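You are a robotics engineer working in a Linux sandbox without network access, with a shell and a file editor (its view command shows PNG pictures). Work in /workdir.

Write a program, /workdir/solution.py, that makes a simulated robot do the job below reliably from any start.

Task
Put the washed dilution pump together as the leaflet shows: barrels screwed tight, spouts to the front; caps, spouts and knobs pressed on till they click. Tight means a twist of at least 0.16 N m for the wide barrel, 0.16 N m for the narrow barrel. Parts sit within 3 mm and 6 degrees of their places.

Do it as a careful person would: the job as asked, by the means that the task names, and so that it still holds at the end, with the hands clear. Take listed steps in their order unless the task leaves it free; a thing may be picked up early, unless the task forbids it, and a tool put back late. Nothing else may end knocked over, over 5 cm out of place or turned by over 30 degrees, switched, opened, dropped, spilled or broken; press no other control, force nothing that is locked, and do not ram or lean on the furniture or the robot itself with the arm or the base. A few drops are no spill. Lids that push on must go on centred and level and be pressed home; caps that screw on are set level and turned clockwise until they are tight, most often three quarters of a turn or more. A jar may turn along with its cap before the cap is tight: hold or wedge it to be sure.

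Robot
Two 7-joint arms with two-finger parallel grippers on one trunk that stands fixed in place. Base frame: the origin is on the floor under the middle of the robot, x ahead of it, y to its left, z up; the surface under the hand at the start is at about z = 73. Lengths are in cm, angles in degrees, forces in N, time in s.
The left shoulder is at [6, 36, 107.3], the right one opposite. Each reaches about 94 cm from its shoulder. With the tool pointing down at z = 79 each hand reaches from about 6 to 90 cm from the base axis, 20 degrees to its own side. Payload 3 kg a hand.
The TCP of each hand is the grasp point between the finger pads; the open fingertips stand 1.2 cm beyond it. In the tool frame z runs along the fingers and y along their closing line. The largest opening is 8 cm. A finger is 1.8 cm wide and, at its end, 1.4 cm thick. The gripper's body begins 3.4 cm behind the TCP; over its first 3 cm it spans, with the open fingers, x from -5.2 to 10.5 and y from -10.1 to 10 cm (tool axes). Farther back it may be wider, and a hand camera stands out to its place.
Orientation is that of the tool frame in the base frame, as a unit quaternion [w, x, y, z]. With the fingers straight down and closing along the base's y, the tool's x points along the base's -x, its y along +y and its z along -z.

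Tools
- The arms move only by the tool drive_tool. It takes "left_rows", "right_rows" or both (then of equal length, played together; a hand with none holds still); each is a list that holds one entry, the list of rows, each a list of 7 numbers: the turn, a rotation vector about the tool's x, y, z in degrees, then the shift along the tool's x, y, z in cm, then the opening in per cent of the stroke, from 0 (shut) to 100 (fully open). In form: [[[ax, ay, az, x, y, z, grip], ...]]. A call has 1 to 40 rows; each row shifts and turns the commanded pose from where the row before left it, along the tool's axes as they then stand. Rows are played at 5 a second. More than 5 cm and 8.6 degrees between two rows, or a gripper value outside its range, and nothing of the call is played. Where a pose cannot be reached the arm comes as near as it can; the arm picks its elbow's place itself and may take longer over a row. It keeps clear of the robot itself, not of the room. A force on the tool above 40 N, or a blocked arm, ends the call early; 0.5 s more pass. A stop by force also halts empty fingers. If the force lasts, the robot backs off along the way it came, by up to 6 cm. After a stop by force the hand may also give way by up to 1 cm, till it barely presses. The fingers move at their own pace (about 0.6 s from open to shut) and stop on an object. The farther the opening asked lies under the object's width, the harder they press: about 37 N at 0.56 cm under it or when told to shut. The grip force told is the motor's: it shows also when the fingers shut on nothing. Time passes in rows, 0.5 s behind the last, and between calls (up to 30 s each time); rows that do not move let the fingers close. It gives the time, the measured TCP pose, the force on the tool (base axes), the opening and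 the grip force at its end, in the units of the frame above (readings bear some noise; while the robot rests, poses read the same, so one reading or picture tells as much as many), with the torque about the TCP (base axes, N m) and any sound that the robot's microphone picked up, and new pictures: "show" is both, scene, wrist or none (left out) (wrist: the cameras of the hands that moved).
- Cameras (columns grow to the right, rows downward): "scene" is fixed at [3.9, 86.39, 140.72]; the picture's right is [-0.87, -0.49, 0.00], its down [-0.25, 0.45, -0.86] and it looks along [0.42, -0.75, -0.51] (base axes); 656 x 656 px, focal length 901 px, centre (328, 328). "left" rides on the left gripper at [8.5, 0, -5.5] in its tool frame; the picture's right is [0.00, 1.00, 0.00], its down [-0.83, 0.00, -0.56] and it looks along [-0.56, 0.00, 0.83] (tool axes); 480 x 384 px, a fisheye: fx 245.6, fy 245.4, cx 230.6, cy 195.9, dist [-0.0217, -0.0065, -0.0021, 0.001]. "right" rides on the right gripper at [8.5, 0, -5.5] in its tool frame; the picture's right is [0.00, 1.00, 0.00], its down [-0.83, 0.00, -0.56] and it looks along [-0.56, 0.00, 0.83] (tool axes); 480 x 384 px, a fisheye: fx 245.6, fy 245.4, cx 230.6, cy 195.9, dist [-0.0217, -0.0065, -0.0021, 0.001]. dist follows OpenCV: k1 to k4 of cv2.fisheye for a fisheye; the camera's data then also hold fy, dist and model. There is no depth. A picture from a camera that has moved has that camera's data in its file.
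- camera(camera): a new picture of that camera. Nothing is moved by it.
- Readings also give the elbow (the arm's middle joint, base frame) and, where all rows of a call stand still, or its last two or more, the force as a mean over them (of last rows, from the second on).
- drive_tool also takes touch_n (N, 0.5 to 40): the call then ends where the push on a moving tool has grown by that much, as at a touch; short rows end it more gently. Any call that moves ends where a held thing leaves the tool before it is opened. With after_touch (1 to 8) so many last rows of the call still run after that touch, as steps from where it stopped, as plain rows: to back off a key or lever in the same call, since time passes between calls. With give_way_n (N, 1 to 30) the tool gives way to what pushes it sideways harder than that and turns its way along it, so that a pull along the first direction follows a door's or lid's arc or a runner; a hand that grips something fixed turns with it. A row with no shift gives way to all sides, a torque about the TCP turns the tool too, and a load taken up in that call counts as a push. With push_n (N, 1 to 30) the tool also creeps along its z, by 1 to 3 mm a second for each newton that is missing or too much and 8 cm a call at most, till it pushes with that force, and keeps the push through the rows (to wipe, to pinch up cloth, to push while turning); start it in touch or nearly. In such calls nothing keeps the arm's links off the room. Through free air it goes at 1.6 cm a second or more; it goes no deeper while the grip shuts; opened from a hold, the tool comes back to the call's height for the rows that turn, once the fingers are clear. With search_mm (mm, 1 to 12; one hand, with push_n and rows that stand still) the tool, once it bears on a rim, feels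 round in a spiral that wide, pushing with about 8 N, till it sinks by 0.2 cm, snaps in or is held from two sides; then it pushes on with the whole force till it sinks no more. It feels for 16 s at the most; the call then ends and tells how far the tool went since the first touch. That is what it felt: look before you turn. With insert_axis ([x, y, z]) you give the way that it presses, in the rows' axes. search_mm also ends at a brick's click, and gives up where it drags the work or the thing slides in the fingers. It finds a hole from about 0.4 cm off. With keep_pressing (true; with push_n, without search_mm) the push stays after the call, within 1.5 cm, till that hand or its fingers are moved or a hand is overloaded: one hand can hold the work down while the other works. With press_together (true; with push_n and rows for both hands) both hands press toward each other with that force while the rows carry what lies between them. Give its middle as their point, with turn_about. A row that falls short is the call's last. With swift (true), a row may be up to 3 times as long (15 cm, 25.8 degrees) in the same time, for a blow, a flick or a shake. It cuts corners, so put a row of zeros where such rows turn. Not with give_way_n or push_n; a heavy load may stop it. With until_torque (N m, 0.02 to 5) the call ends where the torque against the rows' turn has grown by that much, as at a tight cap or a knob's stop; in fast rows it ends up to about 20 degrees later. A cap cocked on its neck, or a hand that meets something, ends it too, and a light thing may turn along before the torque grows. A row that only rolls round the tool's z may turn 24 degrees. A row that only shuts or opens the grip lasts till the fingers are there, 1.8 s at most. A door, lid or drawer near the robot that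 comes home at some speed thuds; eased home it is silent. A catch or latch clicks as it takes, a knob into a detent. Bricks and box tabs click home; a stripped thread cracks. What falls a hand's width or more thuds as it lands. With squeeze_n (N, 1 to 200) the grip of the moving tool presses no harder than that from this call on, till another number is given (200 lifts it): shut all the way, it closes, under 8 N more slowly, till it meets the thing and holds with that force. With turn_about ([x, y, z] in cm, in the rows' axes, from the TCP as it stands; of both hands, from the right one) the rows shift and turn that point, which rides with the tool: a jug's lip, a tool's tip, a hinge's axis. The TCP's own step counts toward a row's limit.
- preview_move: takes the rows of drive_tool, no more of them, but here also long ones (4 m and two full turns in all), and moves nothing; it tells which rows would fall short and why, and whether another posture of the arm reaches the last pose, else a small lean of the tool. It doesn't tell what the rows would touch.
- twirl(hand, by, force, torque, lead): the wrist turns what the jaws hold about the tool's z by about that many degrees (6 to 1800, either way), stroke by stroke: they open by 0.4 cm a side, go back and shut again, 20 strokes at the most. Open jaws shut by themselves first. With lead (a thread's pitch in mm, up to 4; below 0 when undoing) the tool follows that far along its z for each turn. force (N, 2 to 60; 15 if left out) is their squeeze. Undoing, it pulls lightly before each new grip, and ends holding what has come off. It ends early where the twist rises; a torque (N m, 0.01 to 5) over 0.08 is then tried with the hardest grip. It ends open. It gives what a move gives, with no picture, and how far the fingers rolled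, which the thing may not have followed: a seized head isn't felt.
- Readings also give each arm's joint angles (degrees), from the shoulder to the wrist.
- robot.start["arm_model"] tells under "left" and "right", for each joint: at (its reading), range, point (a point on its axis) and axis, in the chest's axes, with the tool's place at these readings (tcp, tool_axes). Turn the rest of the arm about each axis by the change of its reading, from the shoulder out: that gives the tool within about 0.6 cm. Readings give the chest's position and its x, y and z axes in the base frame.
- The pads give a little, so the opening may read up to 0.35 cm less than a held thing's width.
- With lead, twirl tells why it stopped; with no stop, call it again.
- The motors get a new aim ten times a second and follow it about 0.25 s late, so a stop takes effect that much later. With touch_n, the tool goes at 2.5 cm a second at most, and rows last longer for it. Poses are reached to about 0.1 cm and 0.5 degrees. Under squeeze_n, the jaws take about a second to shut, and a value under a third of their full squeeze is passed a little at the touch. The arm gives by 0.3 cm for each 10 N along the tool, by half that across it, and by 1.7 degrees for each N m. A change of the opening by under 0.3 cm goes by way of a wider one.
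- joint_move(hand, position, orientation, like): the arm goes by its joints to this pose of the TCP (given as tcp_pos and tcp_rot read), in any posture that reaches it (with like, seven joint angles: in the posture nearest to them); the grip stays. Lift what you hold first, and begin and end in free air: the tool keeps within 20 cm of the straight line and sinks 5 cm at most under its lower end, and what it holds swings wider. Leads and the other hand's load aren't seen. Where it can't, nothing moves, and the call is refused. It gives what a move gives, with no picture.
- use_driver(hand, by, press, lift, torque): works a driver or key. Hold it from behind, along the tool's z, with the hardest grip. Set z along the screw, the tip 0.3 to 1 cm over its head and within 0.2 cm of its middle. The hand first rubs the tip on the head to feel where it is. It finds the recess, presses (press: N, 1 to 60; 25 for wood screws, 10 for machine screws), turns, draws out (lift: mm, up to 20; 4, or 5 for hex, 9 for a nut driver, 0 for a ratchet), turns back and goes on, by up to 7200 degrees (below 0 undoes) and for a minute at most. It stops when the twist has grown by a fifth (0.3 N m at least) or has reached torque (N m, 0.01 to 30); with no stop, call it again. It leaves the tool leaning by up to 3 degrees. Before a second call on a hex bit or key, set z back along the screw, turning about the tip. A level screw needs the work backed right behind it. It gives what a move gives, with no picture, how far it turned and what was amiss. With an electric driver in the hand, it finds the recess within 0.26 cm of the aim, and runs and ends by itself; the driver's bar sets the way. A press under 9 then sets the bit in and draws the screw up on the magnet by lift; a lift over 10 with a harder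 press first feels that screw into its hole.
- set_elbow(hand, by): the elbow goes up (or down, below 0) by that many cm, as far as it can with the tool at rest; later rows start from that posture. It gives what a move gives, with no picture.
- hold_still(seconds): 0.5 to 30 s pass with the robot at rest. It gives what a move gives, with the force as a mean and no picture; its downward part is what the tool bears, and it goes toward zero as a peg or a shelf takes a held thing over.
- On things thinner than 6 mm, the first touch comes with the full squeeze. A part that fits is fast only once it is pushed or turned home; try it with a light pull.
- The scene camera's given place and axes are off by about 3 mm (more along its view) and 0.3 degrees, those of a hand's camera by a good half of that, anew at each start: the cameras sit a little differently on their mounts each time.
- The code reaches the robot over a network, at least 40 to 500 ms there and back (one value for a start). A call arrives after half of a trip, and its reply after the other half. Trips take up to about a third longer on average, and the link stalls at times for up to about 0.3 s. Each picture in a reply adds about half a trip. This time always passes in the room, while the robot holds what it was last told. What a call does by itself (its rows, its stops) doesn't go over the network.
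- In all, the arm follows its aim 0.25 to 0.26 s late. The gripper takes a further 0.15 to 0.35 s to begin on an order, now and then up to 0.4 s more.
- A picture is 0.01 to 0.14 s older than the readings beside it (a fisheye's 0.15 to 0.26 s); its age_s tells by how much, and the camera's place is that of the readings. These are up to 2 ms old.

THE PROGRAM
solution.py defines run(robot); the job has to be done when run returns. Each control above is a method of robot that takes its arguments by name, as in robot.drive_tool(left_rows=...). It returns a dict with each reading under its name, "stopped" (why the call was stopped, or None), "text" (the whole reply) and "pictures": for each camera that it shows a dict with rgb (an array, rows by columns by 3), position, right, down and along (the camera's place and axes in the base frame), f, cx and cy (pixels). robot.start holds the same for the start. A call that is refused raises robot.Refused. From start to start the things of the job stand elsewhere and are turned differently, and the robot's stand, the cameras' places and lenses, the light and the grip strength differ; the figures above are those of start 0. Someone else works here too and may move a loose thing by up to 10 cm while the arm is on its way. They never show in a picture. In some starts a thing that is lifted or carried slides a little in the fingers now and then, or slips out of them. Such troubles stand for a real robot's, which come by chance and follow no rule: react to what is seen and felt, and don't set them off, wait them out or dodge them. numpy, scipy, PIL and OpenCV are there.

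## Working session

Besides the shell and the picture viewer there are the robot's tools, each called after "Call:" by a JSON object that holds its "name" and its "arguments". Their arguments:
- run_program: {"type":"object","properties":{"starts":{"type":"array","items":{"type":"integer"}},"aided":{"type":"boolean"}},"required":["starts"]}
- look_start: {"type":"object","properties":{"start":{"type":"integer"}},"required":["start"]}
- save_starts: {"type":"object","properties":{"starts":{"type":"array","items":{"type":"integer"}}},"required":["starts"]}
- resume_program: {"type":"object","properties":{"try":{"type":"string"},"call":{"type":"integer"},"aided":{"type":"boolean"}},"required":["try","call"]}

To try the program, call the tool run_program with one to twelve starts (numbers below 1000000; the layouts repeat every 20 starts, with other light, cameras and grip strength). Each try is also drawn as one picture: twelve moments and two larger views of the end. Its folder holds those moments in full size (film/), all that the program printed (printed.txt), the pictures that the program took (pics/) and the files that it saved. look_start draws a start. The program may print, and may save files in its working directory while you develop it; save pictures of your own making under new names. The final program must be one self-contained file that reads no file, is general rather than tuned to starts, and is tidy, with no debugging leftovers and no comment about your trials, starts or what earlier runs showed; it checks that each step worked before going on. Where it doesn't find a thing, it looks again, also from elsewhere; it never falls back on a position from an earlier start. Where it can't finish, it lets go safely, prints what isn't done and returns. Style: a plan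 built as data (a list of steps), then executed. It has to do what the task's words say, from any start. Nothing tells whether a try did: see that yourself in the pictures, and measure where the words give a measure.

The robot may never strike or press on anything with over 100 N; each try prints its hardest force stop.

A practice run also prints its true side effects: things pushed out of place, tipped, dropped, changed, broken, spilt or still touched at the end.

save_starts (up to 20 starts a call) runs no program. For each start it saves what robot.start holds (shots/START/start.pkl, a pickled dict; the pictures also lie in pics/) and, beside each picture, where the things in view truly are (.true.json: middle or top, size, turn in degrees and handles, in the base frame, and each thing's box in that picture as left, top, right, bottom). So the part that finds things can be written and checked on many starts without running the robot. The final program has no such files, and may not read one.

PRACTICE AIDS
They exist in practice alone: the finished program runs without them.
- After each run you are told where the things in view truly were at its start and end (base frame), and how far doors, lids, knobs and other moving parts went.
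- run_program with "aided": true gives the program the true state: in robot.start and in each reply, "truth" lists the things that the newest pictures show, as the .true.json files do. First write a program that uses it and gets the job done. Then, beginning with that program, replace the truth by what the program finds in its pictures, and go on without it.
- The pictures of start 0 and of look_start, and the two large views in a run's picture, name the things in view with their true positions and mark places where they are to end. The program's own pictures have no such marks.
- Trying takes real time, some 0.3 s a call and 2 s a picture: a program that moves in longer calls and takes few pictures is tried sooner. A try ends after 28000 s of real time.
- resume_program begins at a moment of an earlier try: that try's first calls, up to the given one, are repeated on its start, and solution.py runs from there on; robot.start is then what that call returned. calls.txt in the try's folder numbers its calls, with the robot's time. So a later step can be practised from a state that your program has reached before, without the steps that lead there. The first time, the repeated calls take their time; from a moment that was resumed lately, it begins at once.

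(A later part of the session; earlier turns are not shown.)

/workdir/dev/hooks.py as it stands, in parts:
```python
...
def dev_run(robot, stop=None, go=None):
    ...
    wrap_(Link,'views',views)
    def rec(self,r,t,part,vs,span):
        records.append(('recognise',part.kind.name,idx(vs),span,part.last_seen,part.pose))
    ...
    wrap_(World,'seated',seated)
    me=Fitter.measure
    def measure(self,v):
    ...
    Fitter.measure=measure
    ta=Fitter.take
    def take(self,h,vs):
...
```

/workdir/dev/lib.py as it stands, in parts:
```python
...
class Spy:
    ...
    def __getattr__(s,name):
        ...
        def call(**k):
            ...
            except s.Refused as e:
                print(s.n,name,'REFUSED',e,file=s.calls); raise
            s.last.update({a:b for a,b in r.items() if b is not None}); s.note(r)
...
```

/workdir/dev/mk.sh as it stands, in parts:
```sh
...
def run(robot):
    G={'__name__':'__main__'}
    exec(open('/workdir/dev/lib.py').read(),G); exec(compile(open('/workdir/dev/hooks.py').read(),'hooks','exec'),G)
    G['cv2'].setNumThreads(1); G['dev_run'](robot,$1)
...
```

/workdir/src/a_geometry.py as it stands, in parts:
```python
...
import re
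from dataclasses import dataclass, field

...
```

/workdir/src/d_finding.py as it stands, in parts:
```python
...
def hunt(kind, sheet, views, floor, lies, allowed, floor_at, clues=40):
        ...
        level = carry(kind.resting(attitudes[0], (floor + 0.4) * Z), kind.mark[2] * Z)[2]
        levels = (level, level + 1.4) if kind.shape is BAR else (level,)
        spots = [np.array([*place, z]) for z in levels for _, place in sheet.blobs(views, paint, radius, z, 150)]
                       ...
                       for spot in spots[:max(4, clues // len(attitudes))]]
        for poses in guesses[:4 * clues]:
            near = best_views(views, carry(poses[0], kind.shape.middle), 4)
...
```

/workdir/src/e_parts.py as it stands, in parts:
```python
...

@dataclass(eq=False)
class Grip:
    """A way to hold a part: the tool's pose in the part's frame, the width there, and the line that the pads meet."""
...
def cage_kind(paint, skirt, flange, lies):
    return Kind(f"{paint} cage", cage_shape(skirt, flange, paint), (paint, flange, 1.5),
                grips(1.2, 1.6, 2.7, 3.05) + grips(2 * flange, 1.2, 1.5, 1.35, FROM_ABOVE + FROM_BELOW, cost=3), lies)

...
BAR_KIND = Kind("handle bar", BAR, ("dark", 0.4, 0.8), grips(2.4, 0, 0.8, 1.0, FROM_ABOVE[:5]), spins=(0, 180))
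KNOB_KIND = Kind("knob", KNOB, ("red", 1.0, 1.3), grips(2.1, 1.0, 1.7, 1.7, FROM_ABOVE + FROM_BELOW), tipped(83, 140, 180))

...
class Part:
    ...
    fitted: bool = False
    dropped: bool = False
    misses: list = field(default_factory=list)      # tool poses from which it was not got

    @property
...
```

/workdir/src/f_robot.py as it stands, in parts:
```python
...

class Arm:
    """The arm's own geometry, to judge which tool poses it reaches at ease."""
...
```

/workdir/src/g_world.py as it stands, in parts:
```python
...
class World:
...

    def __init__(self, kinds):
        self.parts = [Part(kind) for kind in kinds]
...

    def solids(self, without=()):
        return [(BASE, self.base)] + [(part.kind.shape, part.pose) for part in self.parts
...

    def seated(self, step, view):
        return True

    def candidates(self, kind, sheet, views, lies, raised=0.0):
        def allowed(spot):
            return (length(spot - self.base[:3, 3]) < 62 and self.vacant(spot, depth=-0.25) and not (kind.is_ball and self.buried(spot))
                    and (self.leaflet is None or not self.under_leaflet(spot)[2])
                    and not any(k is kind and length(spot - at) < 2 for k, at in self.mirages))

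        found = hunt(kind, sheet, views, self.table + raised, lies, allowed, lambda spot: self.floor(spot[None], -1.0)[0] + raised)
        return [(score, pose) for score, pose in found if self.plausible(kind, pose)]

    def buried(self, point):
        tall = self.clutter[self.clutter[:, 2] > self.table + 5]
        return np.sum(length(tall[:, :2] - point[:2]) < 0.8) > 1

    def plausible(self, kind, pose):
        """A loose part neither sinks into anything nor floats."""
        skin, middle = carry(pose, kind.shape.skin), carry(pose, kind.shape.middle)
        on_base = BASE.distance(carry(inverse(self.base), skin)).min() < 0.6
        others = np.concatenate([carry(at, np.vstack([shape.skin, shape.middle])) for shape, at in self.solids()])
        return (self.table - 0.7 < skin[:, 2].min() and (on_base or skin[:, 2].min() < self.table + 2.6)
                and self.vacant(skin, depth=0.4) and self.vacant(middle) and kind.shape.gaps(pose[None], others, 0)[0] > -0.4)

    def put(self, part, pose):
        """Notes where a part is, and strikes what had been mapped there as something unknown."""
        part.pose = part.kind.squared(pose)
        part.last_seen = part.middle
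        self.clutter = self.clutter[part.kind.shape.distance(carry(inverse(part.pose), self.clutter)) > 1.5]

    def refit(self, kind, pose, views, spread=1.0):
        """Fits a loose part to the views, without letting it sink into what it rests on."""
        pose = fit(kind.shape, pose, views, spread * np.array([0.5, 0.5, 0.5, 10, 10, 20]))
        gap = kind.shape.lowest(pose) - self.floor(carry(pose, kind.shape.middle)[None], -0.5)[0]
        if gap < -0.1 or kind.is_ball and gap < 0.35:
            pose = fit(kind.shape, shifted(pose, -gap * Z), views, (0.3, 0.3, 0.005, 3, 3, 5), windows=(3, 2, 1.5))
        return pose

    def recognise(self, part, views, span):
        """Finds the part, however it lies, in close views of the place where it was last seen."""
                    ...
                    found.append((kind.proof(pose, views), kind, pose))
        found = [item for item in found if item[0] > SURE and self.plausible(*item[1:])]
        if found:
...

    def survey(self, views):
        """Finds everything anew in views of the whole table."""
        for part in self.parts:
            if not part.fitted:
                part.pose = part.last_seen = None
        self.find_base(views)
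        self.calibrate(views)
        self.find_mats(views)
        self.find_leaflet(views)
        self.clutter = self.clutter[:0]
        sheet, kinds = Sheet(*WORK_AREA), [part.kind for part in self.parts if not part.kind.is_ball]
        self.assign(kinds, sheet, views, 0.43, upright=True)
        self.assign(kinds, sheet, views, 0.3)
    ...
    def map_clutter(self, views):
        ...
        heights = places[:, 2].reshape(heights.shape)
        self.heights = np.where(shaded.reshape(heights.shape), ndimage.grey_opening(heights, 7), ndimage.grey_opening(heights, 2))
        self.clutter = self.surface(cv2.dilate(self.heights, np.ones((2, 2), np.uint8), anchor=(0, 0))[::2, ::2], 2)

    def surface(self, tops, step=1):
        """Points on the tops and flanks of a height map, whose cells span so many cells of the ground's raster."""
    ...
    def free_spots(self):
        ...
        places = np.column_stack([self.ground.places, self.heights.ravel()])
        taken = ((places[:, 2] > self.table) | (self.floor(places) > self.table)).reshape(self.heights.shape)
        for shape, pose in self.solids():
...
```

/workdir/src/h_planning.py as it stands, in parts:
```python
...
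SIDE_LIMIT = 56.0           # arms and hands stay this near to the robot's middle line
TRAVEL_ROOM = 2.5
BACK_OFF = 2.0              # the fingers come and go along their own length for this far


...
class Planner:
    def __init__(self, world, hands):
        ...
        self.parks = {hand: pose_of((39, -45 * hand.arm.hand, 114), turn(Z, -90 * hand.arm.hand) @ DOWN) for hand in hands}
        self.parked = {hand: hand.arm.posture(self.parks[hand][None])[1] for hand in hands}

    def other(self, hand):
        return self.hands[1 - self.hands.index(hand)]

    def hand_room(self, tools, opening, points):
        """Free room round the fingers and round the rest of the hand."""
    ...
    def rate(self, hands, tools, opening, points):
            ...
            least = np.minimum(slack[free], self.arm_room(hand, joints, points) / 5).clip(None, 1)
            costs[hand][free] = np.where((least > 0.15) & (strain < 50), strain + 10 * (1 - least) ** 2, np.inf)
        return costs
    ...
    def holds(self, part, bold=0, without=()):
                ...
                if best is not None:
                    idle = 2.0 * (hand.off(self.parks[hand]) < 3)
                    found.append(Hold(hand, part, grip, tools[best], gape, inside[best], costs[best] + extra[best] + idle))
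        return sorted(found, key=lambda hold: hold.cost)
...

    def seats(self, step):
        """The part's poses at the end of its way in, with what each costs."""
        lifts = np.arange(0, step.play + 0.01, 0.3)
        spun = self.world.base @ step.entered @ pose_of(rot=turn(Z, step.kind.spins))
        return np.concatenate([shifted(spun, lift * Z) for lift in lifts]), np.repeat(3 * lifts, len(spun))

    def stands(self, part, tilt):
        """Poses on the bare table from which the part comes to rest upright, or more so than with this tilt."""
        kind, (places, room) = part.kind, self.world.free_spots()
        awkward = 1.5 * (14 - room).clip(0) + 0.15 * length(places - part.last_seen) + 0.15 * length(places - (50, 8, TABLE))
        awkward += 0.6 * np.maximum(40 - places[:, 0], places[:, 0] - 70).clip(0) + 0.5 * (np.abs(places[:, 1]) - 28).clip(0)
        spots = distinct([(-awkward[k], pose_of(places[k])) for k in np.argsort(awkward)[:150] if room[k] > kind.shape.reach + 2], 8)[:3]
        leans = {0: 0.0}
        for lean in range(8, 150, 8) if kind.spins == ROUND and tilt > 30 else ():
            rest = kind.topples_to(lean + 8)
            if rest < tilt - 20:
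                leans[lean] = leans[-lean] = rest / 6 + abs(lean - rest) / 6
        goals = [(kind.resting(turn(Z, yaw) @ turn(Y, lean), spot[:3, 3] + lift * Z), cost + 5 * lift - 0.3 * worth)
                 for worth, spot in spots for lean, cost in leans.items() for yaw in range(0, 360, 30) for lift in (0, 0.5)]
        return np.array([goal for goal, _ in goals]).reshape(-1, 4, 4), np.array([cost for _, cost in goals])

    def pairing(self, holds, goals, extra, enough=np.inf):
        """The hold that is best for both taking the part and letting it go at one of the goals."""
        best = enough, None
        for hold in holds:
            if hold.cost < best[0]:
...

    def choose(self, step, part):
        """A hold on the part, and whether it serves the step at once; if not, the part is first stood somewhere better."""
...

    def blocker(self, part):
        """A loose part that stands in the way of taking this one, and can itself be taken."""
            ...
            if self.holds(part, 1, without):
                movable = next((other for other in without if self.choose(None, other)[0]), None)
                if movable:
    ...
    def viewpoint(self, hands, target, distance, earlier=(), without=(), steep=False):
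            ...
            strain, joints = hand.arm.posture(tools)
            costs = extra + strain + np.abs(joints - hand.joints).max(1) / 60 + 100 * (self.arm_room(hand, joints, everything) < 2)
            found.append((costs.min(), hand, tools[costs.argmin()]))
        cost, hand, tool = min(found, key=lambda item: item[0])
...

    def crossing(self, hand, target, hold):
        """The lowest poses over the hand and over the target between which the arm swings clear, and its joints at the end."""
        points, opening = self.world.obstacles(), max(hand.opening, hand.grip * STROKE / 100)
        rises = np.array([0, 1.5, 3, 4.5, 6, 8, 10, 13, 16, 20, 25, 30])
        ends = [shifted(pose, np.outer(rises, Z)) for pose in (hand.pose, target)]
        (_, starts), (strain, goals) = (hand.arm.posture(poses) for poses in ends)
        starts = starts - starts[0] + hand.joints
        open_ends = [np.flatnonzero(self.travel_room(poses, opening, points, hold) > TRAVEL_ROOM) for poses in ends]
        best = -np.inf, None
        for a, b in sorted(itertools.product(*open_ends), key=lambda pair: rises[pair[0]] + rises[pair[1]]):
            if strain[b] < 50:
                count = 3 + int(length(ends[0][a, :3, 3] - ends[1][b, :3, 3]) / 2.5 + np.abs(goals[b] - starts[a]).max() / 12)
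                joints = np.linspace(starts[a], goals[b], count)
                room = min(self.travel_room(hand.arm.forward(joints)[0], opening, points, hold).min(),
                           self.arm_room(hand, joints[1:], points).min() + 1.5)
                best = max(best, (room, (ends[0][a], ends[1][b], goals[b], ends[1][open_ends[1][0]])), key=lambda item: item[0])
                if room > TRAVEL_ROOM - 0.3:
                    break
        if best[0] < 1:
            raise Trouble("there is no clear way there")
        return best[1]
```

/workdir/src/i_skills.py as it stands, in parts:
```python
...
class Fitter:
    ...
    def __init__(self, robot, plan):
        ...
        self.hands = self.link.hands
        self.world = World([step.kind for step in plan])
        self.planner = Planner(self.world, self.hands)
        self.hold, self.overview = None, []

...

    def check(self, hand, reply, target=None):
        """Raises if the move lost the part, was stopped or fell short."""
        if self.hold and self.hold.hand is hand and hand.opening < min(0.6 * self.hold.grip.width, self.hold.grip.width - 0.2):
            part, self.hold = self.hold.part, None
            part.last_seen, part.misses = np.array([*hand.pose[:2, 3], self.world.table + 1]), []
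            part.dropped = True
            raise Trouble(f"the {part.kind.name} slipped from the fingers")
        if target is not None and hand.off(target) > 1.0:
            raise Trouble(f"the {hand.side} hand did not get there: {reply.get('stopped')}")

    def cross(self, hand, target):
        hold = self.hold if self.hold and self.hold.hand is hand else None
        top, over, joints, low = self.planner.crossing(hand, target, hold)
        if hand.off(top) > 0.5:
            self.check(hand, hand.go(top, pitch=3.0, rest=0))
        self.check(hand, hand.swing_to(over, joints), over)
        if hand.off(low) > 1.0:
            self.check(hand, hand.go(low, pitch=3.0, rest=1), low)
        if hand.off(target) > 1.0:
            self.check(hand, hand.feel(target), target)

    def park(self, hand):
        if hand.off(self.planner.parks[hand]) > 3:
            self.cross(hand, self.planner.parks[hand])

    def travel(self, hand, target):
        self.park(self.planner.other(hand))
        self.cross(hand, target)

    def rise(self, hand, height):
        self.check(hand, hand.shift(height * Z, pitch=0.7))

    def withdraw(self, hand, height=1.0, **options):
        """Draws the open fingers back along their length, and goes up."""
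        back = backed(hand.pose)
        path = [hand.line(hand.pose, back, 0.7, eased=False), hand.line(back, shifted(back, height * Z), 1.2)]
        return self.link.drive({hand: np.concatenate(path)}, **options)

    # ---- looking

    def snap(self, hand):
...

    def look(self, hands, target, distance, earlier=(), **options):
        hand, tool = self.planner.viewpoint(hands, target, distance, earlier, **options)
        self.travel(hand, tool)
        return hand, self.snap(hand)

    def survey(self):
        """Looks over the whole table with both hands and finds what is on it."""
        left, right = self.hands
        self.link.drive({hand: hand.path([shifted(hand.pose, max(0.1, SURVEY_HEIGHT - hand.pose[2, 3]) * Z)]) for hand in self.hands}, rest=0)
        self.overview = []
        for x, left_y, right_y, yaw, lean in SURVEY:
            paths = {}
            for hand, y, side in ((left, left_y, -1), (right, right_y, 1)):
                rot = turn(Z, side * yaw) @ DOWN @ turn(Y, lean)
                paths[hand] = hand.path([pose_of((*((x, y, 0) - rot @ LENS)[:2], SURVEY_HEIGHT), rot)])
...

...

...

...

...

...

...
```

```bash
cd /workdir && python3 - <<'P'
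def sub(f,a,b,n=1):
    s=open(f).read(); assert a in s,(f,a); open(f,'w').write(s.replace(a,b,n))
def between(f,a,b,new):
    s=open(f).read(); i=s.index(a); j=s.index(b,i) if b else len(s); open(f,'w').write(s[:i]+new+s[j:])
sub('src/a_geometry.py','from dataclasses import dataclass, field','from dataclasses import dataclass, field, replace')
# ---- finding
d='src/d_finding.py'
between(d,"        levels = (level, level + 1.4)","        for poses in guesses","""        spots = [[spot for spot in (np.array([*place, z]) for _, place in sheet.blobs(views, paint, radius, z, 150)) if allowed(spot)]
                 for z in ((level, level + 1.4) if kind.shape is BAR else (level,))]
        if kind.shape is BAR:
            pairs = [(j, a, b) for holes in spots for j, b in enumerate(holes) for a in holes[:j] if abs(length(a - b) - 9) < 0.5]
            guesses = [[pose_of((a + b) / 2 - 1.2 * Z, turn(Z, heading(a - b)))] for _, a, b in sorted(pairs, key=lambda pair: pair[0])]
        else:
            guesses = [[kind.resting(rot, np.array([*spot[:2], floor_at(spot)])) for rot in attitudes]
                       for spot in spots[0][:max(4, clues // len(attitudes))]]
""")
# ---- parts
e='src/e_parts.py'
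sub(e,'''@dataclass(eq=False)
class Kind:''','''def end_grips(height):
    """Across the two ends of a short part that lies on its side."""
    return [Grip(pose_of(height / 2 * Z, np.array([side * Y, side * Z, X]).T), height, np.array([height / 2 * Z]), 6) for side in (1, -1)]


@dataclass(eq=False)
class Kind:''')
sub(e,"FROM_ABOVE + FROM_BELOW, cost=3), lies)","FROM_ABOVE + FROM_BELOW, cost=3) + end_grips(2.7), lies)")
sub(e,"grips(2.1, 1.0, 1.7, 1.7, FROM_ABOVE + FROM_BELOW), tipped(83, 140, 180))","grips(2.1, 1.0, 1.7, 1.7, FROM_ABOVE + FROM_BELOW) + end_grips(1.9),\n                 tipped(83, 140, 180))")
sub(e,"    dropped: bool = False\n","    dropped: bool = False\n    searches: int = 0\n")
# ---- world
g='src/g_world.py'
between(g,"    def __init__(self, kinds):","    def solids",'''    def __init__(self, plan):
        self.plan, self.parts = plan, [Part(step.kind) for step in plan]
        self.base, self.table, self.mats, self.leaflet = None, TABLE, [], None
        self.ground = Sheet((20, -62), (108, 62), 0.5)
        self.heights, self.clutter = None, np.zeros((0, 3))
        self.mirages = []           # places at which a kind of part was looked for in vain

''')
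between(g,"    def seated(self, step, view):","    def candidates",'''    def seated(self, step, view):
        """Whether the view shows the step's part in its place."""
        pose = fit(step.kind.shape, self.base @ step.home, [view], (0.08, 0.08, 0.08, 1, 1, 2), windows=(3, 2, 1.5))
        return step.kind.proof(pose, [view]) > step.clearness

    def open_steps(self, kind, point, within):
        """The steps yet to be done with this kind of part whose place lies under or over the point."""
        taken = [part.middle for part in self.parts if part.fitted and part.kind is kind]
        middles = {step: carry(self.base @ step.home, kind.shape.middle) for step in self.plan if step.kind is kind}
        return [step for step, middle in middles.items()
                if length((middle - point)[:2]) < within and all(length(middle - other) > 1 for other in taken)]

    def is_home(self, step, part):
        return length(part.middle - carry(self.base @ step.home, part.kind.shape.middle)) < 0.35 and tilt_of(part.pose) < 8

''')
between(g,"    def plausible(self, kind, pose):","    def refit",'''    def plausible(self, kind, pose):
        """A loose part neither sinks into anything nor floats, unless it has entered its place."""
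        foot = carry(inverse(self.base), kind.squared(pose)[:3, 3])
        if any(length(foot[:2] - step.place) < 0.6 and step.seat - 0.6 < foot[2] < step.mouth and tilt_of(kind.squared(pose)) < 20
               for step in self.open_steps(kind, pose[:3, 3], 3)):
            return True
        skin, middle = carry(pose, kind.shape.skin), carry(pose, kind.shape.middle)
        on_base = BASE.distance(carry(inverse(self.base), skin)).min() < 0.6
        others = np.concatenate([carry(at, np.vstack([shape.skin, shape.middle])) for shape, at in self.solids()])
        return (self.table - 0.7 < skin[:, 2].min() and (on_base or skin[:, 2].min() < self.table + 2.6)
                and self.vacant(skin, depth=0.4) and self.vacant(middle) and kind.shape.gaps(pose[None], others, 0)[0] > -0.4)

    def put(self, part, pose):
        """Notes where a part is, and strikes what had been mapped there as something unknown."""
        part.pose = part.kind.squared(pose)
        part.last_seen = part.middle
        if self.heights is not None:
            tops = np.column_stack([self.ground.places, self.heights.ravel()])
            covered = part.kind.shape.distance(carry(inverse(part.pose), tops)) < 1.5
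            self.set_heights(np.where(covered.reshape(self.heights.shape), self.table, self.heights))

''')
between(g,"    def recognise(self","        found = [item for item",'''    def recognise(self, part, views, span, guess=None):
        """Finds the part, however it lies, in close views of the place where it was last seen."""
        part.pose, centre = None, part.last_seen
        twin = next((p for p in self.parts if p is not part and p.kind.is_ball and part.kind.is_ball and not p.fitted), None)
        extent = span + max(0.0, part.kind.shape.reach - 2.5)
        sheet = Sheet(centre - extent, centre + extent, 0.125 if extent < 7 else 0.25)
        near_base = BASE.distance(carry(inverse(self.base), centre[None]))[0] < span
        guesses = [(part.kind, self.base @ step.home) for step in self.open_steps(part.kind, centre, 1.5)]
        guesses += [(part.kind, guess)] if guess is not None else []
        for kind in [part.kind] + ([twin.kind] if twin else []):
            for raised in (0.0, 5.0)[:1 + int(near_base and span > 6)]:
                guesses += [(kind, pose) for _, pose in self.candidates(kind, sheet, views, [0 * Z, *kind.lies], raised)[:3]]
        poses = [(kind, self.refit(kind, pose, views)) for kind, pose in guesses]
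        found = [(kind.proof(pose, views), kind, pose) for kind, pose in poses]
''')
between(g,"    def survey(self, views):","        self.assign(kinds, sheet, views, 0.43",'''    def survey(self, views):
        """Finds the base and all parts whose place is not known in views of the whole table."""
        if self.base is None:
            self.find_base(views)
            self.calibrate(views)
            self.find_mats(views)
            self.find_leaflet(views)
        elif not self.follow_base(best_views(views, self.base[:3, 3], 6)):
            self.find_base(views)
        sheet, kinds = Sheet(*WORK_AREA), [part.kind for part in self.parts if not part.kind.is_ball]
''')
between(g,"        self.heights = np.where(shaded","    def surface",'''        self.set_heights(np.where(shaded.reshape(heights.shape), ndimage.grey_opening(heights, 7), ndimage.grey_opening(heights, 2)))

    def set_heights(self, heights):
        if self.heights is None or np.abs(heights - self.heights).max() > 0.2:
            self.heights = heights
            self.clutter = self.surface(cv2.dilate(heights, np.ones((2, 2), np.uint8), anchor=(0, 0))[::2, ::2], 2)

''')
sub(g,"taken = ((places[:, 2] > self.table) |","taken = ((places[:, 2] > self.table + 0.3) |")
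# ---- planning
h='src/h_planning.py'
sub(h,"TRAVEL_ROOM = 2.5\n","TRAVEL_ROOM = 2.5\nEND_ROOM = 1.1              # a swing may begin and end with this little room\n")
sub(h,'''        self.parked = {hand: hand.arm.posture(self.parks[hand][None])[1] for hand in hands}
''','''        self.parked = {hand: hand.arm.posture(self.parks[hand][None])[1] for hand in hands}
        self.barred = {hand: [] for hand in hands}      # places to which the hand has failed to get
''')
sub(h,'''    def hand_room(self''','''    def is_parked(self, hand):
        return hand.off(self.parks[hand]) < 3

    def stray(self, hand, tools):
        """The cost of reaching over to the other arm's side, or to where this hand has failed to get."""
        cost = 0.25 * (hand.arm.hand * tools[:, 1, 3] - 6).clip(0)
        return cost + sum(12 * (length(tools[:, :2, 3] - place[:2]) < 6) for place in self.barred[hand])

    def hand_room(self''')
sub(h,"            costs[hand][free] = np.where((least > 0.15) & (strain < 50), strain + 10 * (1 - least) ** 2, np.inf)",
"            cost = strain + 10 * (1 - least) ** 2 + self.stray(hand, tools[free])\n            costs[hand][free] = np.where((least > 0.15) & (strain < 50), cost, np.inf)")
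sub(h,"                    idle = 2.0 * (hand.off(self.parks[hand]) < 3)\n                    found.append(Hold(hand, part, grip, tools[best], gape, inside[best], costs[best] + extra[best] + idle))",
"                    cost = costs[best] + extra[best] + 2 * self.is_parked(hand)\n                    found.append(Hold(hand, part, grip, tools[best], gape, inside[best], cost))")
between(h,"    def seats(self, step):","    def pairing",'''    def seats(self, step):
        """The part's poses at the end of its way in, with what each costs."""
        lifts, spins = grid(np.arange(0, step.play + 0.01, 0.3), step.spins or step.kind.spins).T
        poses = shifted(self.world.base @ step.entered @ pose_of(rot=turn(Z, spins)), np.outer(lifts, Z))
        return poses, 3 * lifts + 0.03 * np.abs(spins) * bool(step.spins)

    def stands(self, kind, pose):
        """Poses on the bare table for a part that was found so: to come to rest more upright or, failing that, just in the open."""
        (places, room), tilt = self.world.free_spots(), tilt_of(pose)
        awkward = 1.5 * (14 - room).clip(0) + 0.15 * length(places - pose[:3, 3]) + 0.15 * length(places - (50, 8, TABLE))
        awkward += 0.6 * np.maximum(40 - places[:, 0], places[:, 0] - 70).clip(0) + 0.5 * (np.abs(places[:, 1]) - 28).clip(0)
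        awkward += 30 * (length(places[:, :2] - pose[:2, 3]) < 6)
        spots = distinct([(-awkward[k], pose_of(places[k])) for k in np.argsort(awkward)[:150] if room[k] > kind.shape.reach + 2], 8)[:3]
        leans = [(turn(lie), 20.0) for lie in kind.lies] if kind is SPOUT_KIND else [(np.eye(3), 0.0)]
        for lean in range(8, 181, 8) if kind.spins == ROUND and tilt > 30 else ():
            rest = kind.topples_to(lean + 8)
            if rest < tilt - 20:
                leans += [(turn(Y, side * lean), rest / 6 + abs(lean - rest) / 6) for side in (1, -1)]
        if kind.spins == ROUND and tilt > 30:
            leans += [(turn(Y, side * kind.topples_to(tilt)), 45.0) for side in (1, -1)]
        goals = [(kind.resting(turn(Z, yaw) @ lean, spot[:3, 3] + lift * Z), cost + 5 * lift - 0.3 * worth)
                 for worth, spot in spots for lean, cost in leans for yaw in range(0, 360, 30) for lift in (0, 0.5)]
        return np.array([goal for goal, _ in goals]).reshape(-1, 4, 4), np.array([cost for _, cost in goals])

''')
between(h,"    def choose(self, step, part):","    def blocker",'''    def choose(self, part, aims):
        """A hold on the part and the aim that it serves best. An aim is a step, or None for standing it somewhere better."""
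        for bold in range(4):
            holds, best = self.holds(part, bold), (np.inf, None, None)
            for aim, toll in zip(aims, (0, 14, 14)):
                if best[0] > toll + 4:
                    goals = self.seats(aim) if aim else self.stands(part.kind, part.pose)
                    cost, hold = self.pairing(holds, *goals, best[0] - toll)
                    best = (cost + toll, hold, aim) if hold else best
            if best[1]:
                break
        return best[1:]

''')
sub(h,"if self.choose(None, other)[0])","if self.choose(other, [None])[0])")
sub(h,"""            costs = extra + strain + np.abs(joints - hand.joints).max(1) / 60 + 100 * (self.arm_room(hand, joints, everything) < 2)
""","""            costs = extra + strain + self.stray(hand, tools) + 10 * ramp(self.arm_room(hand, joints, everything), 5, 2) ** 2
            costs += 100 * (self.arm_room(hand, joints, everything) < 2) + np.abs(joints - hand.joints).max(1) / 60 + 3 * self.is_parked(hand)
""")
sub(h,"""            costs = extra + strain + self.stray(hand, tools) + 10 * ramp(self.arm_room(hand, joints, everything), 5, 2) ** 2
            costs += 100 * (self.arm_room(hand, joints, everything) < 2) + np.abs""","""            room = self.arm_room(hand, joints, everything)
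            costs = extra + strain + self.stray(hand, tools) + 5 * ramp(room, 5, 2) + 100 * (room < 2)
            costs += np.abs""")
between(h,"    def crossing(self",None,'''    def crossing(self, hand, target, hold):
        """The lowest clear swing from over the hand to over the target: its tool poses, its last joints, and how far
        down from there the way is open."""
        points, opening = self.world.obstacles(), max(hand.opening, hand.grip * STROKE / 100)
        rises = np.array([0, 1.5, 3, 4.5, 6, 8, 10, 13, 16, 20, 25, 30])
        tops, overs = (shifted(pose, np.outer(rises, Z)) for pose in (hand.pose, target))
        (_, starts), (strain, goals) = hand.arm.posture(tops), hand.arm.posture(overs)
        starts = starts - starts[0] + hand.joints
        first_room, last_room = (self.travel_room(poses, opening, points, hold) for poses in (tops, overs))
        pairs = itertools.product(np.flatnonzero(first_room > END_ROOM), np.flatnonzero((last_room > END_ROOM) & (strain < 50)))
        best = -np.inf, None
        for a, b in sorted(pairs, key=lambda pair: rises[pair[0]] + rises[pair[1]]):
            extent = length(tops[a, :3, 3] - overs[b, :3, 3]) + np.abs(goals[b] - starts[a]).max() / 5
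            share = (1 - np.cos(np.linspace(0, np.pi, 4 + int(extent / 2)))) / 2
            joints = starts[a] + np.outer(share, goals[b] - starts[a])
            way = hand.arm.forward(joints)[0]
            way[:, :3, 3] += np.outer(1 - share, (tops[a] - way[0])[:3, 3]) + np.outer(share, (overs[b] - way[-1])[:3, 3])
            wanted = np.minimum(END_ROOM - 0.1 + 0.2 * extent * np.minimum(share, 1 - share), TRAVEL_ROOM - 0.3)
            arm_room = self.arm_room(hand, joints, points)
            spare = min((self.travel_room(way, opening, points, hold) / wanted).min() - 1, (arm_room.min() - min(1.0, arm_room[0] - 0.5)) / 3)
            if spare > best[0]:
                low = overs[min([b, *np.flatnonzero(last_room > TRAVEL_ROOM)])]
                best = spare, ([tops[a], *way[2:-2:2], overs[b]], goals[b], low)
            if spare >= 0:
                break
        if best[0] < -0.5:
            raise NoWay("there is no clear way there")
        return best[1]
''')
sub('src/f_robot.py','''class Arm:''','''class NoWay(Trouble):
    """A hand can't get to where it should."""


class Arm:''')
# ---- skills
i='src/i_skills.py'
sub(i,"World([step.kind for step in plan])","World(plan)")
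sub(i,"self.hold, self.overview = None, []","self.hold, self.overview, self.surveys = None, [], 0")
between(i,"    def check(self, hand","    def rise(self",'''    def check(self, hand, reply, target=None):
        """Raises if the move lost the part, was stopped or fell short."""
        hold = self.hold
        if hold and hold.hand is hand and hand.opening < min(0.6 * hold.grip.width, hold.grip.width - 0.2):
            self.let_go()
            fall = self.world.over_floor(hold.part.kind.shape, hold.part.pose)
            self.world.put(hold.part, shifted(hold.part.pose, -fall * Z))
            hold.part.dropped, hold.part.misses = True, []
            self.withdraw(hand, 5)
            raise Trouble(f"the {hold.part.kind.name} slipped from the fingers")
        if target is not None and hand.off(target) > 1.0:
            self.planner.barred[hand].append(target[:3, 3])
            raise Trouble(f"the {hand.side} hand did not get there: {reply.get('stopped')}")

    def cross(self, hand, target):
        """Goes up, over and down."""
        way, joints, low = self.planner.crossing(hand, target, self.hold if self.hold and self.hold.hand is hand else None)
        if hand.off(way[0]) > 0.5:
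            self.check(hand, hand.go(way[0], pitch=3.0, rest=0))
        try:
            reply = hand.swing_to(way[-1], joints)
        except Trouble:
            reply = hand.go(*way[1:], pitch=3.0)
        self.check(hand, reply, way[-1])
        if hand.off(low) > 1.0:
            self.check(hand, hand.go(low, pitch=3.0, rest=1), low)
        if hand.off(target) > 1.0:
            self.check(hand, hand.feel(target), target)

    def move(self, hand, target):
        """Goes to the target directly or, if that way is shut, by way of the open space before the shoulder."""
        try:
            self.cross(hand, target)
        except NoWay:
            self.cross(hand, pose_of((50, -18 * hand.arm.hand, 100), DOWN))
            self.cross(hand, target)

    def park(self, hand):
        if not self.planner.is_parked(hand):
            self.move(hand, self.planner.parks[hand])

    def travel(self, hand, target):
        self.park(self.planner.other(hand))
        self.move(hand, target)

''')
between(i,"    def look(self","    def study_base",'''    def look(self, hands, target, distance, earlier=(), **options):
        hand, tool = self.planner.viewpoint(hands, target, distance, earlier, **options)
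        self.travel(hand, tool)
        return self.snap(hand)

    def survey(self):
        """Looks over the whole table with both hands, from other places each time, and finds what is on it."""
        left, right = self.hands
        self.link.drive({hand: hand.path([shifted(hand.pose, max(0.1, SURVEY_HEIGHT - hand.pose[2, 3]) * Z)]) for hand in self.hands}, rest=0)
        offset = 5 * bearing(150 * self.surveys) * (self.surveys > 0)
        self.overview, self.surveys = [], self.surveys + 1
        for x, left_y, right_y, yaw, lean in SURVEY:
            paths = {}
            for hand, y, side in ((left, left_y, -1), (right, right_y, 1)):
                rot = turn(Z, side * yaw) @ DOWN @ turn(Y, lean)
                paths[hand] = hand.path([pose_of((*((x, y, 0) + offset - rot @ LENS)[:2], SURVEY_HEIGHT), rot)])
            self.overview += self.link.views(self.link.drive(paths, show="wrist"))
        self.world.survey(self.overview)

    def park_both(self):
        for hand in sorted(self.hands, key=lambda hand: hand.arm.hand * hand.pose[1, 3]):
            self.park(hand)

''')
sub(i,"own.append(self.look([hand], carry(self.world.base, 5 * Z), 21, own)[1])","own.append(self.look([hand], carry(self.world.base, 5 * Z), 21, own))")
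between(i,"    def locate(self","    # ---- taking and putting",'''    def locate(self, part):
        """Looks closely at the place where the part was last seen, and round it."""
        views, guess = [], part.pose
        for distance in (28, 26, 22, 20) if part.dropped else (21, 19, 26):
            views = views[-1:] + [self.look(self.hands, part.last_seen, distance, views, without=[part])]
            if len(views) > 1 and any(self.world.recognise(part, views, span, guess) for span in (4, 18 if part.dropped else 13)):
                guess = part.pose
                if max(length(view.eye - part.middle) for view in views) < 27 or distance <= 20:
                    break
        if part.pose is None:
            self.world.mirages.append((part.kind, part.last_seen))
            part.last_seen = None
            raise Trouble(f"the {part.kind.name} is not where it was")
        part.dropped = False
        return views

    def seek(self, part):
        """Picks the next likeliest place of a lost part: from the last look over the table, or from a new one."""
        part.searches += 1
        if not part.dropped and part.searches % 3:
            self.world.assign([part.kind], Sheet(*WORK_AREA), self.overview, 0.05 if part.kind.is_ball else 0.2)
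        if part.last_seen is None:
            part.dropped = False
            self.park_both()
            self.survey()
            self.park_both()
        if part.last_seen is None:
            self.world.mirages = []
            raise Trouble(f"the {part.kind.name} is nowhere to be seen")

    def has_slid(self, view):
        """Whether the view shows that the held part has slid down or swung in the fingers; if so, notes how it sits now."""
        hold, shape = self.hold, self.hold.part.kind.shape
        before, axes, pivot = view.tool @ hold.inside, view.tool[:3, :3], view.tool[:3, 3]
        slid = [shifted(turned(before, turn(axes[:, 1], angle), pivot), -drop * Z)
                for angle in (range(-24, 25, 4) if shape.reach > 3.5 else [0]) for drop in (0, 0.4, 0.8)]
        shifts = grid((-0.15, 0, 0.15), [0], np.linspace(-0.2, 0.2, 5)) @ axes.T
        poses = [fit(shape, pose, [view], (0.15, 0.03, 0.15, 0.7, 3, 0.7), axes, (3, 2, 1.5, 1.5), pivot=pivot)
                 for pose in [before] + [pose for _, pose in scan(shape, slid, shifts, [view])[:3]]]
        scores = [match(shape, pose, [view]) for pose in poses]
        pose = poses[np.argmax(scores)]
        if max(scores) < max(scores[0] + 0.18, 0.38) or length(carry(pose, shape.hull) - carry(before, shape.hull)).max() < 0.35:
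            return False
        hold.inside = inverse(view.tool) @ pose
        return True

''')
sub(i,"            hand.open_to(hold.grip.opening)\n            self.withdraw(hand)\n            raise Trouble(f\"the fingers did not","            hand.open_to(hold.gape)\n            self.withdraw(hand)\n            raise Trouble(f\"the fingers did not")
sub(i,"            if self.measure(view) < 0.6:","            if not self.has_slid(view):")
between(i,"    def stand_down(self","    def sink(self",'''    def stand_down(self, or_back=False):
        """Puts the held part on a free spot of the table, as upright as the hold allows, or back where it was."""
        hold = self.hold
        origin = hold.tool @ hold.inside
        goals, costs = self.planner.stands(hold.part.kind, origin)
        if or_back:
            goals, costs = np.concatenate([goals, origin[None]]), np.append(costs, 10)
        goal, _ = self.approach(lambda: (goals, costs), lambda goal: 0)
        self.check(hold.hand, hold.hand.feel(shifted(goal, -0.15 * Z) @ inverse(hold.inside), pitch=0.3, touch=3))
        self.leave()

    def leave(self):
        """Lets go of a part that is to be taken again."""
        hold = self.hold
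        self.let_go()
        hold.part.misses = []
        self.withdraw(hold.hand, 2)

''')
sub(i,'''            if left < 0.45 and step.finish != "screw":''','''            if self.link.clicked or left < 0.45 and step.finish != "screw":''')
sub(i,'''                return -0.45 - step.play < left - sunk < 0.45''','''                return self.link.clicked or -0.45 - step.play < left - sunk < 0.45''')
between(i,"    def insert(self","    def screw(self",'''    def press(self, hand):
        """Presses the held part on till it clicks."""
        for force in (12, 20, 30):
            if not self.link.clicked:
                self.check(hand, hand.push_down(force))
        return self.link.clicked

    def insert(self, step):
        hand = self.hold.hand
        for _ in range(3):
            base = self.world.base
            goal, view = self.approach(lambda: self.planner.seats(step), lambda goal: max(0, step.mouth - step.entry))
            if not self.world.follow_base([view]):
                self.refind_base(hand)
                continue
            tool = self.world.base @ inverse(base) @ goal @ inverse(self.hold.inside)
            self.link.clicked = False
            if self.sink(step, tool) and (step.finish != "click" or self.press(hand)):
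                return
            self.rise(hand, max(0, tool[2, 3] + step.mouth - step.entry - hand.pose[2, 3]) + 1)
        raise Trouble(f"the {step.kind.name} would not go in")

    def refind_base(self, hand):
        views = []
        for _ in range(3):
            views.append(self.look([hand], carry(self.world.base, 5 * Z), 34, views))
        if not self.world.follow_base(views):
            self.world.find_base(views)

''')
between(i,"    def inspect(self",None,'''    def inspect(self, step, hand):
        """Draws back from the part and checks by eye that it sits in its place; if in doubt, from elsewhere too."""
        views = self.link.views(self.withdraw(hand, 5, show="wrist"))
        self.world.follow_base(views)
        if not step.kind.is_ball and self.world.seated(step, views[0]):
            return True
        views = []
        for _ in range(2):
            views.append(self.look([hand], carry(self.world.base @ step.home, 2 * Z), 19, views, steep=step.kind.is_ball))
            self.world.follow_base(views[-1:])
            if self.world.seated(step, views[-1]):
                return True
        return False

    # ---- one step

    def make_room(self, part):
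        other = self.planner.blocker(part)
        if other is None:
            part.misses = []
            raise Trouble(f"there is no room to take the {part.kind.name}")
        views = self.locate(other)
        hold, _ = self.planner.choose(other, [None])
        if hold:
            self.take(hold, views)
            self.stand_down()

    def attempt(self, step, part):
        """Brings the part into its place, or at least nearer to that. Tells whether it is there."""
        if part.last_seen is None:
            self.seek(part)
        views = self.locate(part)
        if step.finish == "rest" and self.world.is_home(step, part):
            return True
        hold, aim = self.planner.choose(part, [step, *step.halts, None])
        if hold is None:
            self.make_room(part)
            return False
        self.take(hold, views)
        if aim is None:
            self.stand_down()
            return False
        self.insert(aim)
        if aim is not step:
            self.leave()
            return False
        if step.finish == "screw":
            self.screw(step)
        else:
            self.let_go()
        if not self.inspect(step, hold.hand):
            raise Trouble(f"the {part.kind.name} does not sit in its place")
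        return True

    def free_hand(self):
        """Puts down what is held: in a good place if there is a way to one, else gently on what lies below."""
        try:
            if self.hold:
                self.stand_down(or_back=True)
        except Trouble as trouble:
            print(f"  {trouble}")
        if self.hold:
            hand, self.hold.part.dropped = self.hold.hand, True
            hand.feel(shifted(hand.pose, (self.world.table - hand.pose[2, 3]) * Z), touch=3)
            self.leave()

    def carry_out(self, step):
        for _ in range(ATTEMPTS):
            loose = [part for part in self.world.parts if part.kind is step.kind and not part.fitted]
            part = min(loose, key=lambda part: (part.last_seen is None, len(part.misses)))
            try:
                if self.attempt(step, part):
                    part.pose, part.fitted = self.world.base @ step.home, True
                    return True
            except Trouble as trouble:
                print(f"  {trouble}")
                self.free_hand()
        return False

    def prepare(self):
        for last in (False, False, True):
            try:
                self.survey()
                break
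            except Trouble:
                if last:
                    raise
        self.park_both()
        self.world.calibrate(self.overview + self.study_base(self.hands[::-1], 3))
''')
j='src/j_plan.py'
sub(j,'''    yaw: float = 0.0
''','''    yaw: float = 0.0
    clearness: float = 0.3  # how well a picture must bear out that it is in place
    spins: tuple = ()       # the turns at which it may go in, if not those of its kind
''')
sub(j,'''        return 0.0 if self.play else 0.35
''','''        return 0.0 if self.play else 0.35

    @property
    def halts(self):
        """A spout can't stand by itself; to be gripped anew, it is stood loosely in its hole at any turn."""
        loosely = replace(self, entry=self.entry + 0.4, finish="rest", play=0.01, spins=tuple(range(-105, 106, 15)))
        return [loosely] if self.kind is SPOUT_KIND else []
''')
sub(j,"seat=7.7, play=1.2)","seat=7.7, play=1.2, clearness=0.1)",2)
sub(j,"        fitter.finish()","        fitter.park_both()")
# ---- dev
k='dev/hooks.py'
sub(k,"def rec(self,r,t,part,vs,span):","def rec(self,r,t,part,vs,span,guess=None):")
between(k,"    me=Fitter.measure","    ta=Fitter.take",'''    me=Fitter.has_slid
    def measure(self,v):
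        b=self.hold.inside; r=me(self,v); h=self.hold; k=h.part.kind; records.append(('measure',k.name,idx([v]),b,h.inside))
        out('  SLID' if r else '  in hand 0.0',idx([v]),carry(h.inside,k.shape.middle)-carry(b,k.shape.middle),np.round(turn_vector(h.inside[:3,:3]@b[:3,:3].T),1),f'{match(k.shape,v.tool@h.inside,[v]):.2f}',err(k,v.tool@h.inside)); return r
    Fitter.has_slid=measure
    wrap_(Fitter,'leave',lambda self,r,t: out('  left it'))
''')
sub('dev/lib.py',"print(s.n,name,'REFUSED',e,file=s.calls); raise","print(s.n,name,'REFUSED',e,{a:np.round(b,2).tolist() if a!='hand' else b for a,b in k.items() if not a.endswith('rows')},file=s.calls); raise")
sub('ts.py',"World([st.kind for st in PLAN])","World(PLAN)")
sub('t.py',"H,direct=P.choose(step,p);","H,aim=P.choose(p,[step,*step.halts,None]); direct=aim is step;")
sub('t.py',"P.stands(p,tilt_of(p.pose)) if not direct else P.seats(step)","P.seats(aim) if aim else P.stands(p.kind,p.pose)")
sub('t.py',"'STAGE' if H and not direct","('HALT' if aim else 'STAGE') if H and not direct")
P
cat o1.txt o2.txt | tail -12; export OMP_NUM_THREADS=1; dev/build.sh; (python3 t.py 0 1 10 3 4 17 11 16 18 9 > o1.txt 2>&1 &); timeout 560 python3 t.py 2 5 6 7 8 12 13 14 15 19; cat o1.txt
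```

```text
18 48s {'wide plunger': 5, 'spout': 6} 2 8374 [50. 14. 73.] ['wide plunger [0.  0.8 0.2] tilt 2/17', 'knob [ 0.   0.  -0.1] tilt 2/180', 'knob [ 0.1 -0.  -0.2] tilt 6/149']
9 49s {} 2 8394 [87. -3. 73.] []
2 43s {} 2 5951 [93. -1. 73.] ['wide plunger [ 0.7 -0.2  0.1] tilt 2/15']
5 34s {} 2 9098 [84. -3. 73.] []
6 35s {} 2 10101 [ 85. -16.  73.] ['small ball [0.1 0.1 0.7] tilt 0/0']
7 36s {} 2 8948 [89. -7. 73.] []
8 36s {} 2 8420 [ 86. -11.  73.] ['blue cage [0.1 0.1 0.4] tilt 2/128', 'orange cap [-0.1  0.1 -0. ] tilt 10/24']
12 37s {} 2 9282 [84. -5. 73.] []
13 40s {} 2 8568 [92. -6. 73.] []
14 51s {'wide plunger': 5} 2 9155 [86. -8. 73.] []
15 47s {'spout': 6} 2 8837 [ 92. -15.  73.] ['blue cage [ 0.2  0.  -0.1] tilt 4/58']
19 49s {} 2 8506 [92. -4. 73.] ['orange cap [-0.1 -0.  -0. ] tilt 8/23']
  2055  12206 102676 final.py
2 spout [83. -6. 77.] T2 16.2  left pick 16.1 tilt 29 w0.5 x2.1 | put tilt 28 0 | 3s
8 blue cage [49. 41. 74.] T128 38.6 STAGE left pick 20.8 tilt 40 w3.1 x0.0 | put tilt 10 80 | 5s
13 handle bar [ 78. -30.  75.] T1 99.0  NONE, blocker None | 1s
14 handle bar [ 72. -25.  75.] T1 99.0  NONE, blocker None | 1s
0 knob [55. 42. 74.] T180 63.8 STAGE left pick 13.7 tilt 15 w2.1 x0.0 | put tilt 15 180 | 7s
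1 knob [54. 43. 74.] T180 62.9 STAGE left pick 12.9 tilt 15 w2.1 x0.0 | put tilt 15 180 | 2s
10 orange cap [81. -1. 74.] T4 18.0  left pick 13.2 tilt 33 w3.6 x0.0 | put tilt 30 0 | 1s
10 knob [51. 40. 74.] T83 72.1 STAGE left pick 19.4 tilt 17 w1.9 x0.0 | put tilt 16 74 | 2s
3 orange cap [ 80. -31.  74.] T4 16.6  right pick 12.4 tilt 18 w3.6 x0.0 | put tilt 15 0 | 4s
3 spout [ 88. -10.  77.] T1 24.7  right pick 20.8 tilt 21 w0.5 x2.1 | put tilt 20 0 | 6s
4 orange cage [ 84. -15.  74.] T108 99.0  NONE, blocker None | 4s
17 orange cage [90. 10. 74.] T3 99.0  NONE, blocker knob | 21s
17 spout [ 89. -11.  77.] T2 18.5 HALT right pick 14.0 tilt 27 w0.5 x2.1 | put tilt 28 0 | 3s
17 handle bar [ 83. -26.  75.] T2 99.0  NONE, blocker None | 1s
16 spout [ 88. -10.  77.] T4 18.7 HALT right pick 14.2 tilt 26 w0.5 x2.1 | put tilt 28 0 | 4s
16 knob [ 90. -20.  75.] T1 17.1  right pick 17.0 tilt 29 w2.1 x0.0 | put tilt 30 0 | 3s
```

```bash
cd /workdir && cat o1.txt | tail -8; cat > t2.py <<'P'
from dev.rs import *
cv2.setNumThreads(1)
for s in (13,14,17):
    F,W,P=true_world(s,12); p=W.parts[12]
    print(s,p.pose[:3,3],turn_vector(p.pose[:3,:3]),true_things(s,p.kind)[0]['centre'])
    H=why(P,p)
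    for h in H[:3]: print(P.placing(h,*P.seats(PLAN[12]))[0])
    c=p.middle; topmap(W,c[:2]-14,c[:2]+14,16,f'v/b{s}.png')
F,W,P=true_world(4,3); p=W.parts[3]; why(P,p); c=p.middle; topmap(W,c[:2]-14,c[:2]+14,16,f'v/b4.png')
F,W,P=true_world(17,3); p=W.parts[3]; why(P,p); c=p.middle; topmap(W,c[:2]-14,c[:2]+14,16,f'v/b17c.png')
ims=[cv2.imread(f'v/b{s}.png')[:440,:440] for s in (13,14,17,4,'17c')]
cv2.imwrite('v/a.png',np.vstack([np.hstack(ims[:3]),np.hstack(ims[3:]+[0*ims[0]])]))
P
OMP_NUM_THREADS=1 python3 t2.py
```

```text
3 orange cap [ 80. -31.  74.] T4 16.6  right pick 12.4 tilt 18 w3.6 x0.0 | put tilt 15 0 | 4s
3 spout [ 88. -10.  77.] T1 24.7  right pick 20.8 tilt 21 w0.5 x2.1 | put tilt 20 0 | 6s
4 orange cage [ 84. -15.  74.] T108 99.0  NONE, blocker None | 4s
17 orange cage [90. 10. 74.] T3 99.0  NONE, blocker knob | 21s
17 spout [ 89. -11.  77.] T2 18.5 HALT right pick 14.0 tilt 27 w0.5 x2.1 | put tilt 28 0 | 3s
17 handle bar [ 83. -26.  75.] T2 99.0  NONE, blocker None | 1s
16 spout [ 88. -10.  77.] T4 18.7 HALT right pick 14.2 tilt 26 w0.5 x2.1 | put tilt 28 0 | 4s
16 knob [ 90. -20.  75.] T1 17.1  right pick 17.0 tilt 29 w2.1 x0.0 | put tilt 30 0 | 3s
13 [ 77.58 -30.48  74.87] [   0.44    1.18 -177.33] [77.6, -30.5, 75.2]
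w2.4 p[0. 0. 0.] x0.0 [2, 2, 0, 0, 0] []
w2.4 p[ 0. 15.  0.] x0.0 [2, 2, 0, 0, 0] []
w2.4 p[  0. -15.   0.] x0.0 [2, 2, 0, 0, 0] []
w2.4 p[ 0. 30.  0.] x0.0 [2, 2, 0, 0, 0] []
w2.4 p[  0. -30.   0.] x0.0 [2, 2, 0, 0, 0] []
14 [ 71.98 -25.43  74.82] [  -0.35    1.59 -179.7 ] [72.0, -25.5, 75.2]
w2.4 p[0. 0. 0.] x0.0 [2, 2, 0, 0, 0] []
w2.4 p[ 0. 15.  0.] x0.0 [2, 2, 0, 0, 0] []
w2.4 p[  0. -15.   0.] x0.0 [2, 2, 0, 0, 0] []
w2.4 p[ 0. 30.  0.] x0.0 [2, 2, 0, 0, 0] []
w2.4 p[  0. -30.   0.] x0.0 [2, 2, 0, 0, 0] []
17 [ 83.36 -25.62  74.79] [ 1.72  0.23 -1.62] [83.4, -25.6, 75.2]
w2.4 p[0. 0. 0.] x0.0 [2, 2, 0, 0, 0] []
w2.4 p[ 0. 15.  0.] x0.0 [2, 2, 0, 0, 0] []
w2.4 p[  0. -15.   0.] x0.0 [2, 2, 0, 0, 0] []
w2.4 p[ 0. 30.  0.] x0.0 [2, 2, 0, 0, 0] []
w2.4 p[  0. -30.   0.] x0.0 [2, 2, 0, 0, 0] []
w1.2 p[0. 0. 0.] x0.0 [24, 24, 9, 0, 0] []
w1.2 p[ 0. 15.  0.] x0.0 [24, 24, 14, 0, 0] []
w1.2 p[  0. -15.   0.] x0.0 [24, 24, 8, 0, 0] []
w1.2 p[ 0. 30.  0.] x0.0 [24, 24, 13, 0, 0] []
w1.2 p[  0. -30.   0.] x0.0 [24, 24, 0, 0, 0] []
w1.2 p[ 0. 45.  0.] x0.0 [24, 24, 10, 0, 0] []
w1.2 p[  0. -45.   0.] x0.0 [24, 24, 0, 0, 0] []
w2.1 p[0. 0. 0.] x0.0 [24, 24, 6, 0, 0] []
w2.1 p[ 0. 15.  0.] x0.0 [24, 24, 12, 0, 0] []
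w2.1 p[  0. -15.   0.] x0.0 [24, 24, 8, 0, 0] []
w2.1 p[ 0. 30.  0.] x0.0 [24, 24, 8, 0, 0] []
w2.1 p[  0. -30.   0.] x0.0 [24, 24, 0, 0, 0] []
w2.1 p[ 0. 45.  0.] x0.0 [24, 24, 0, 0, 0] []
w2.1 p[  0. -45.   0.] x0.0 [24, 24, 0, 0, 0] []
```

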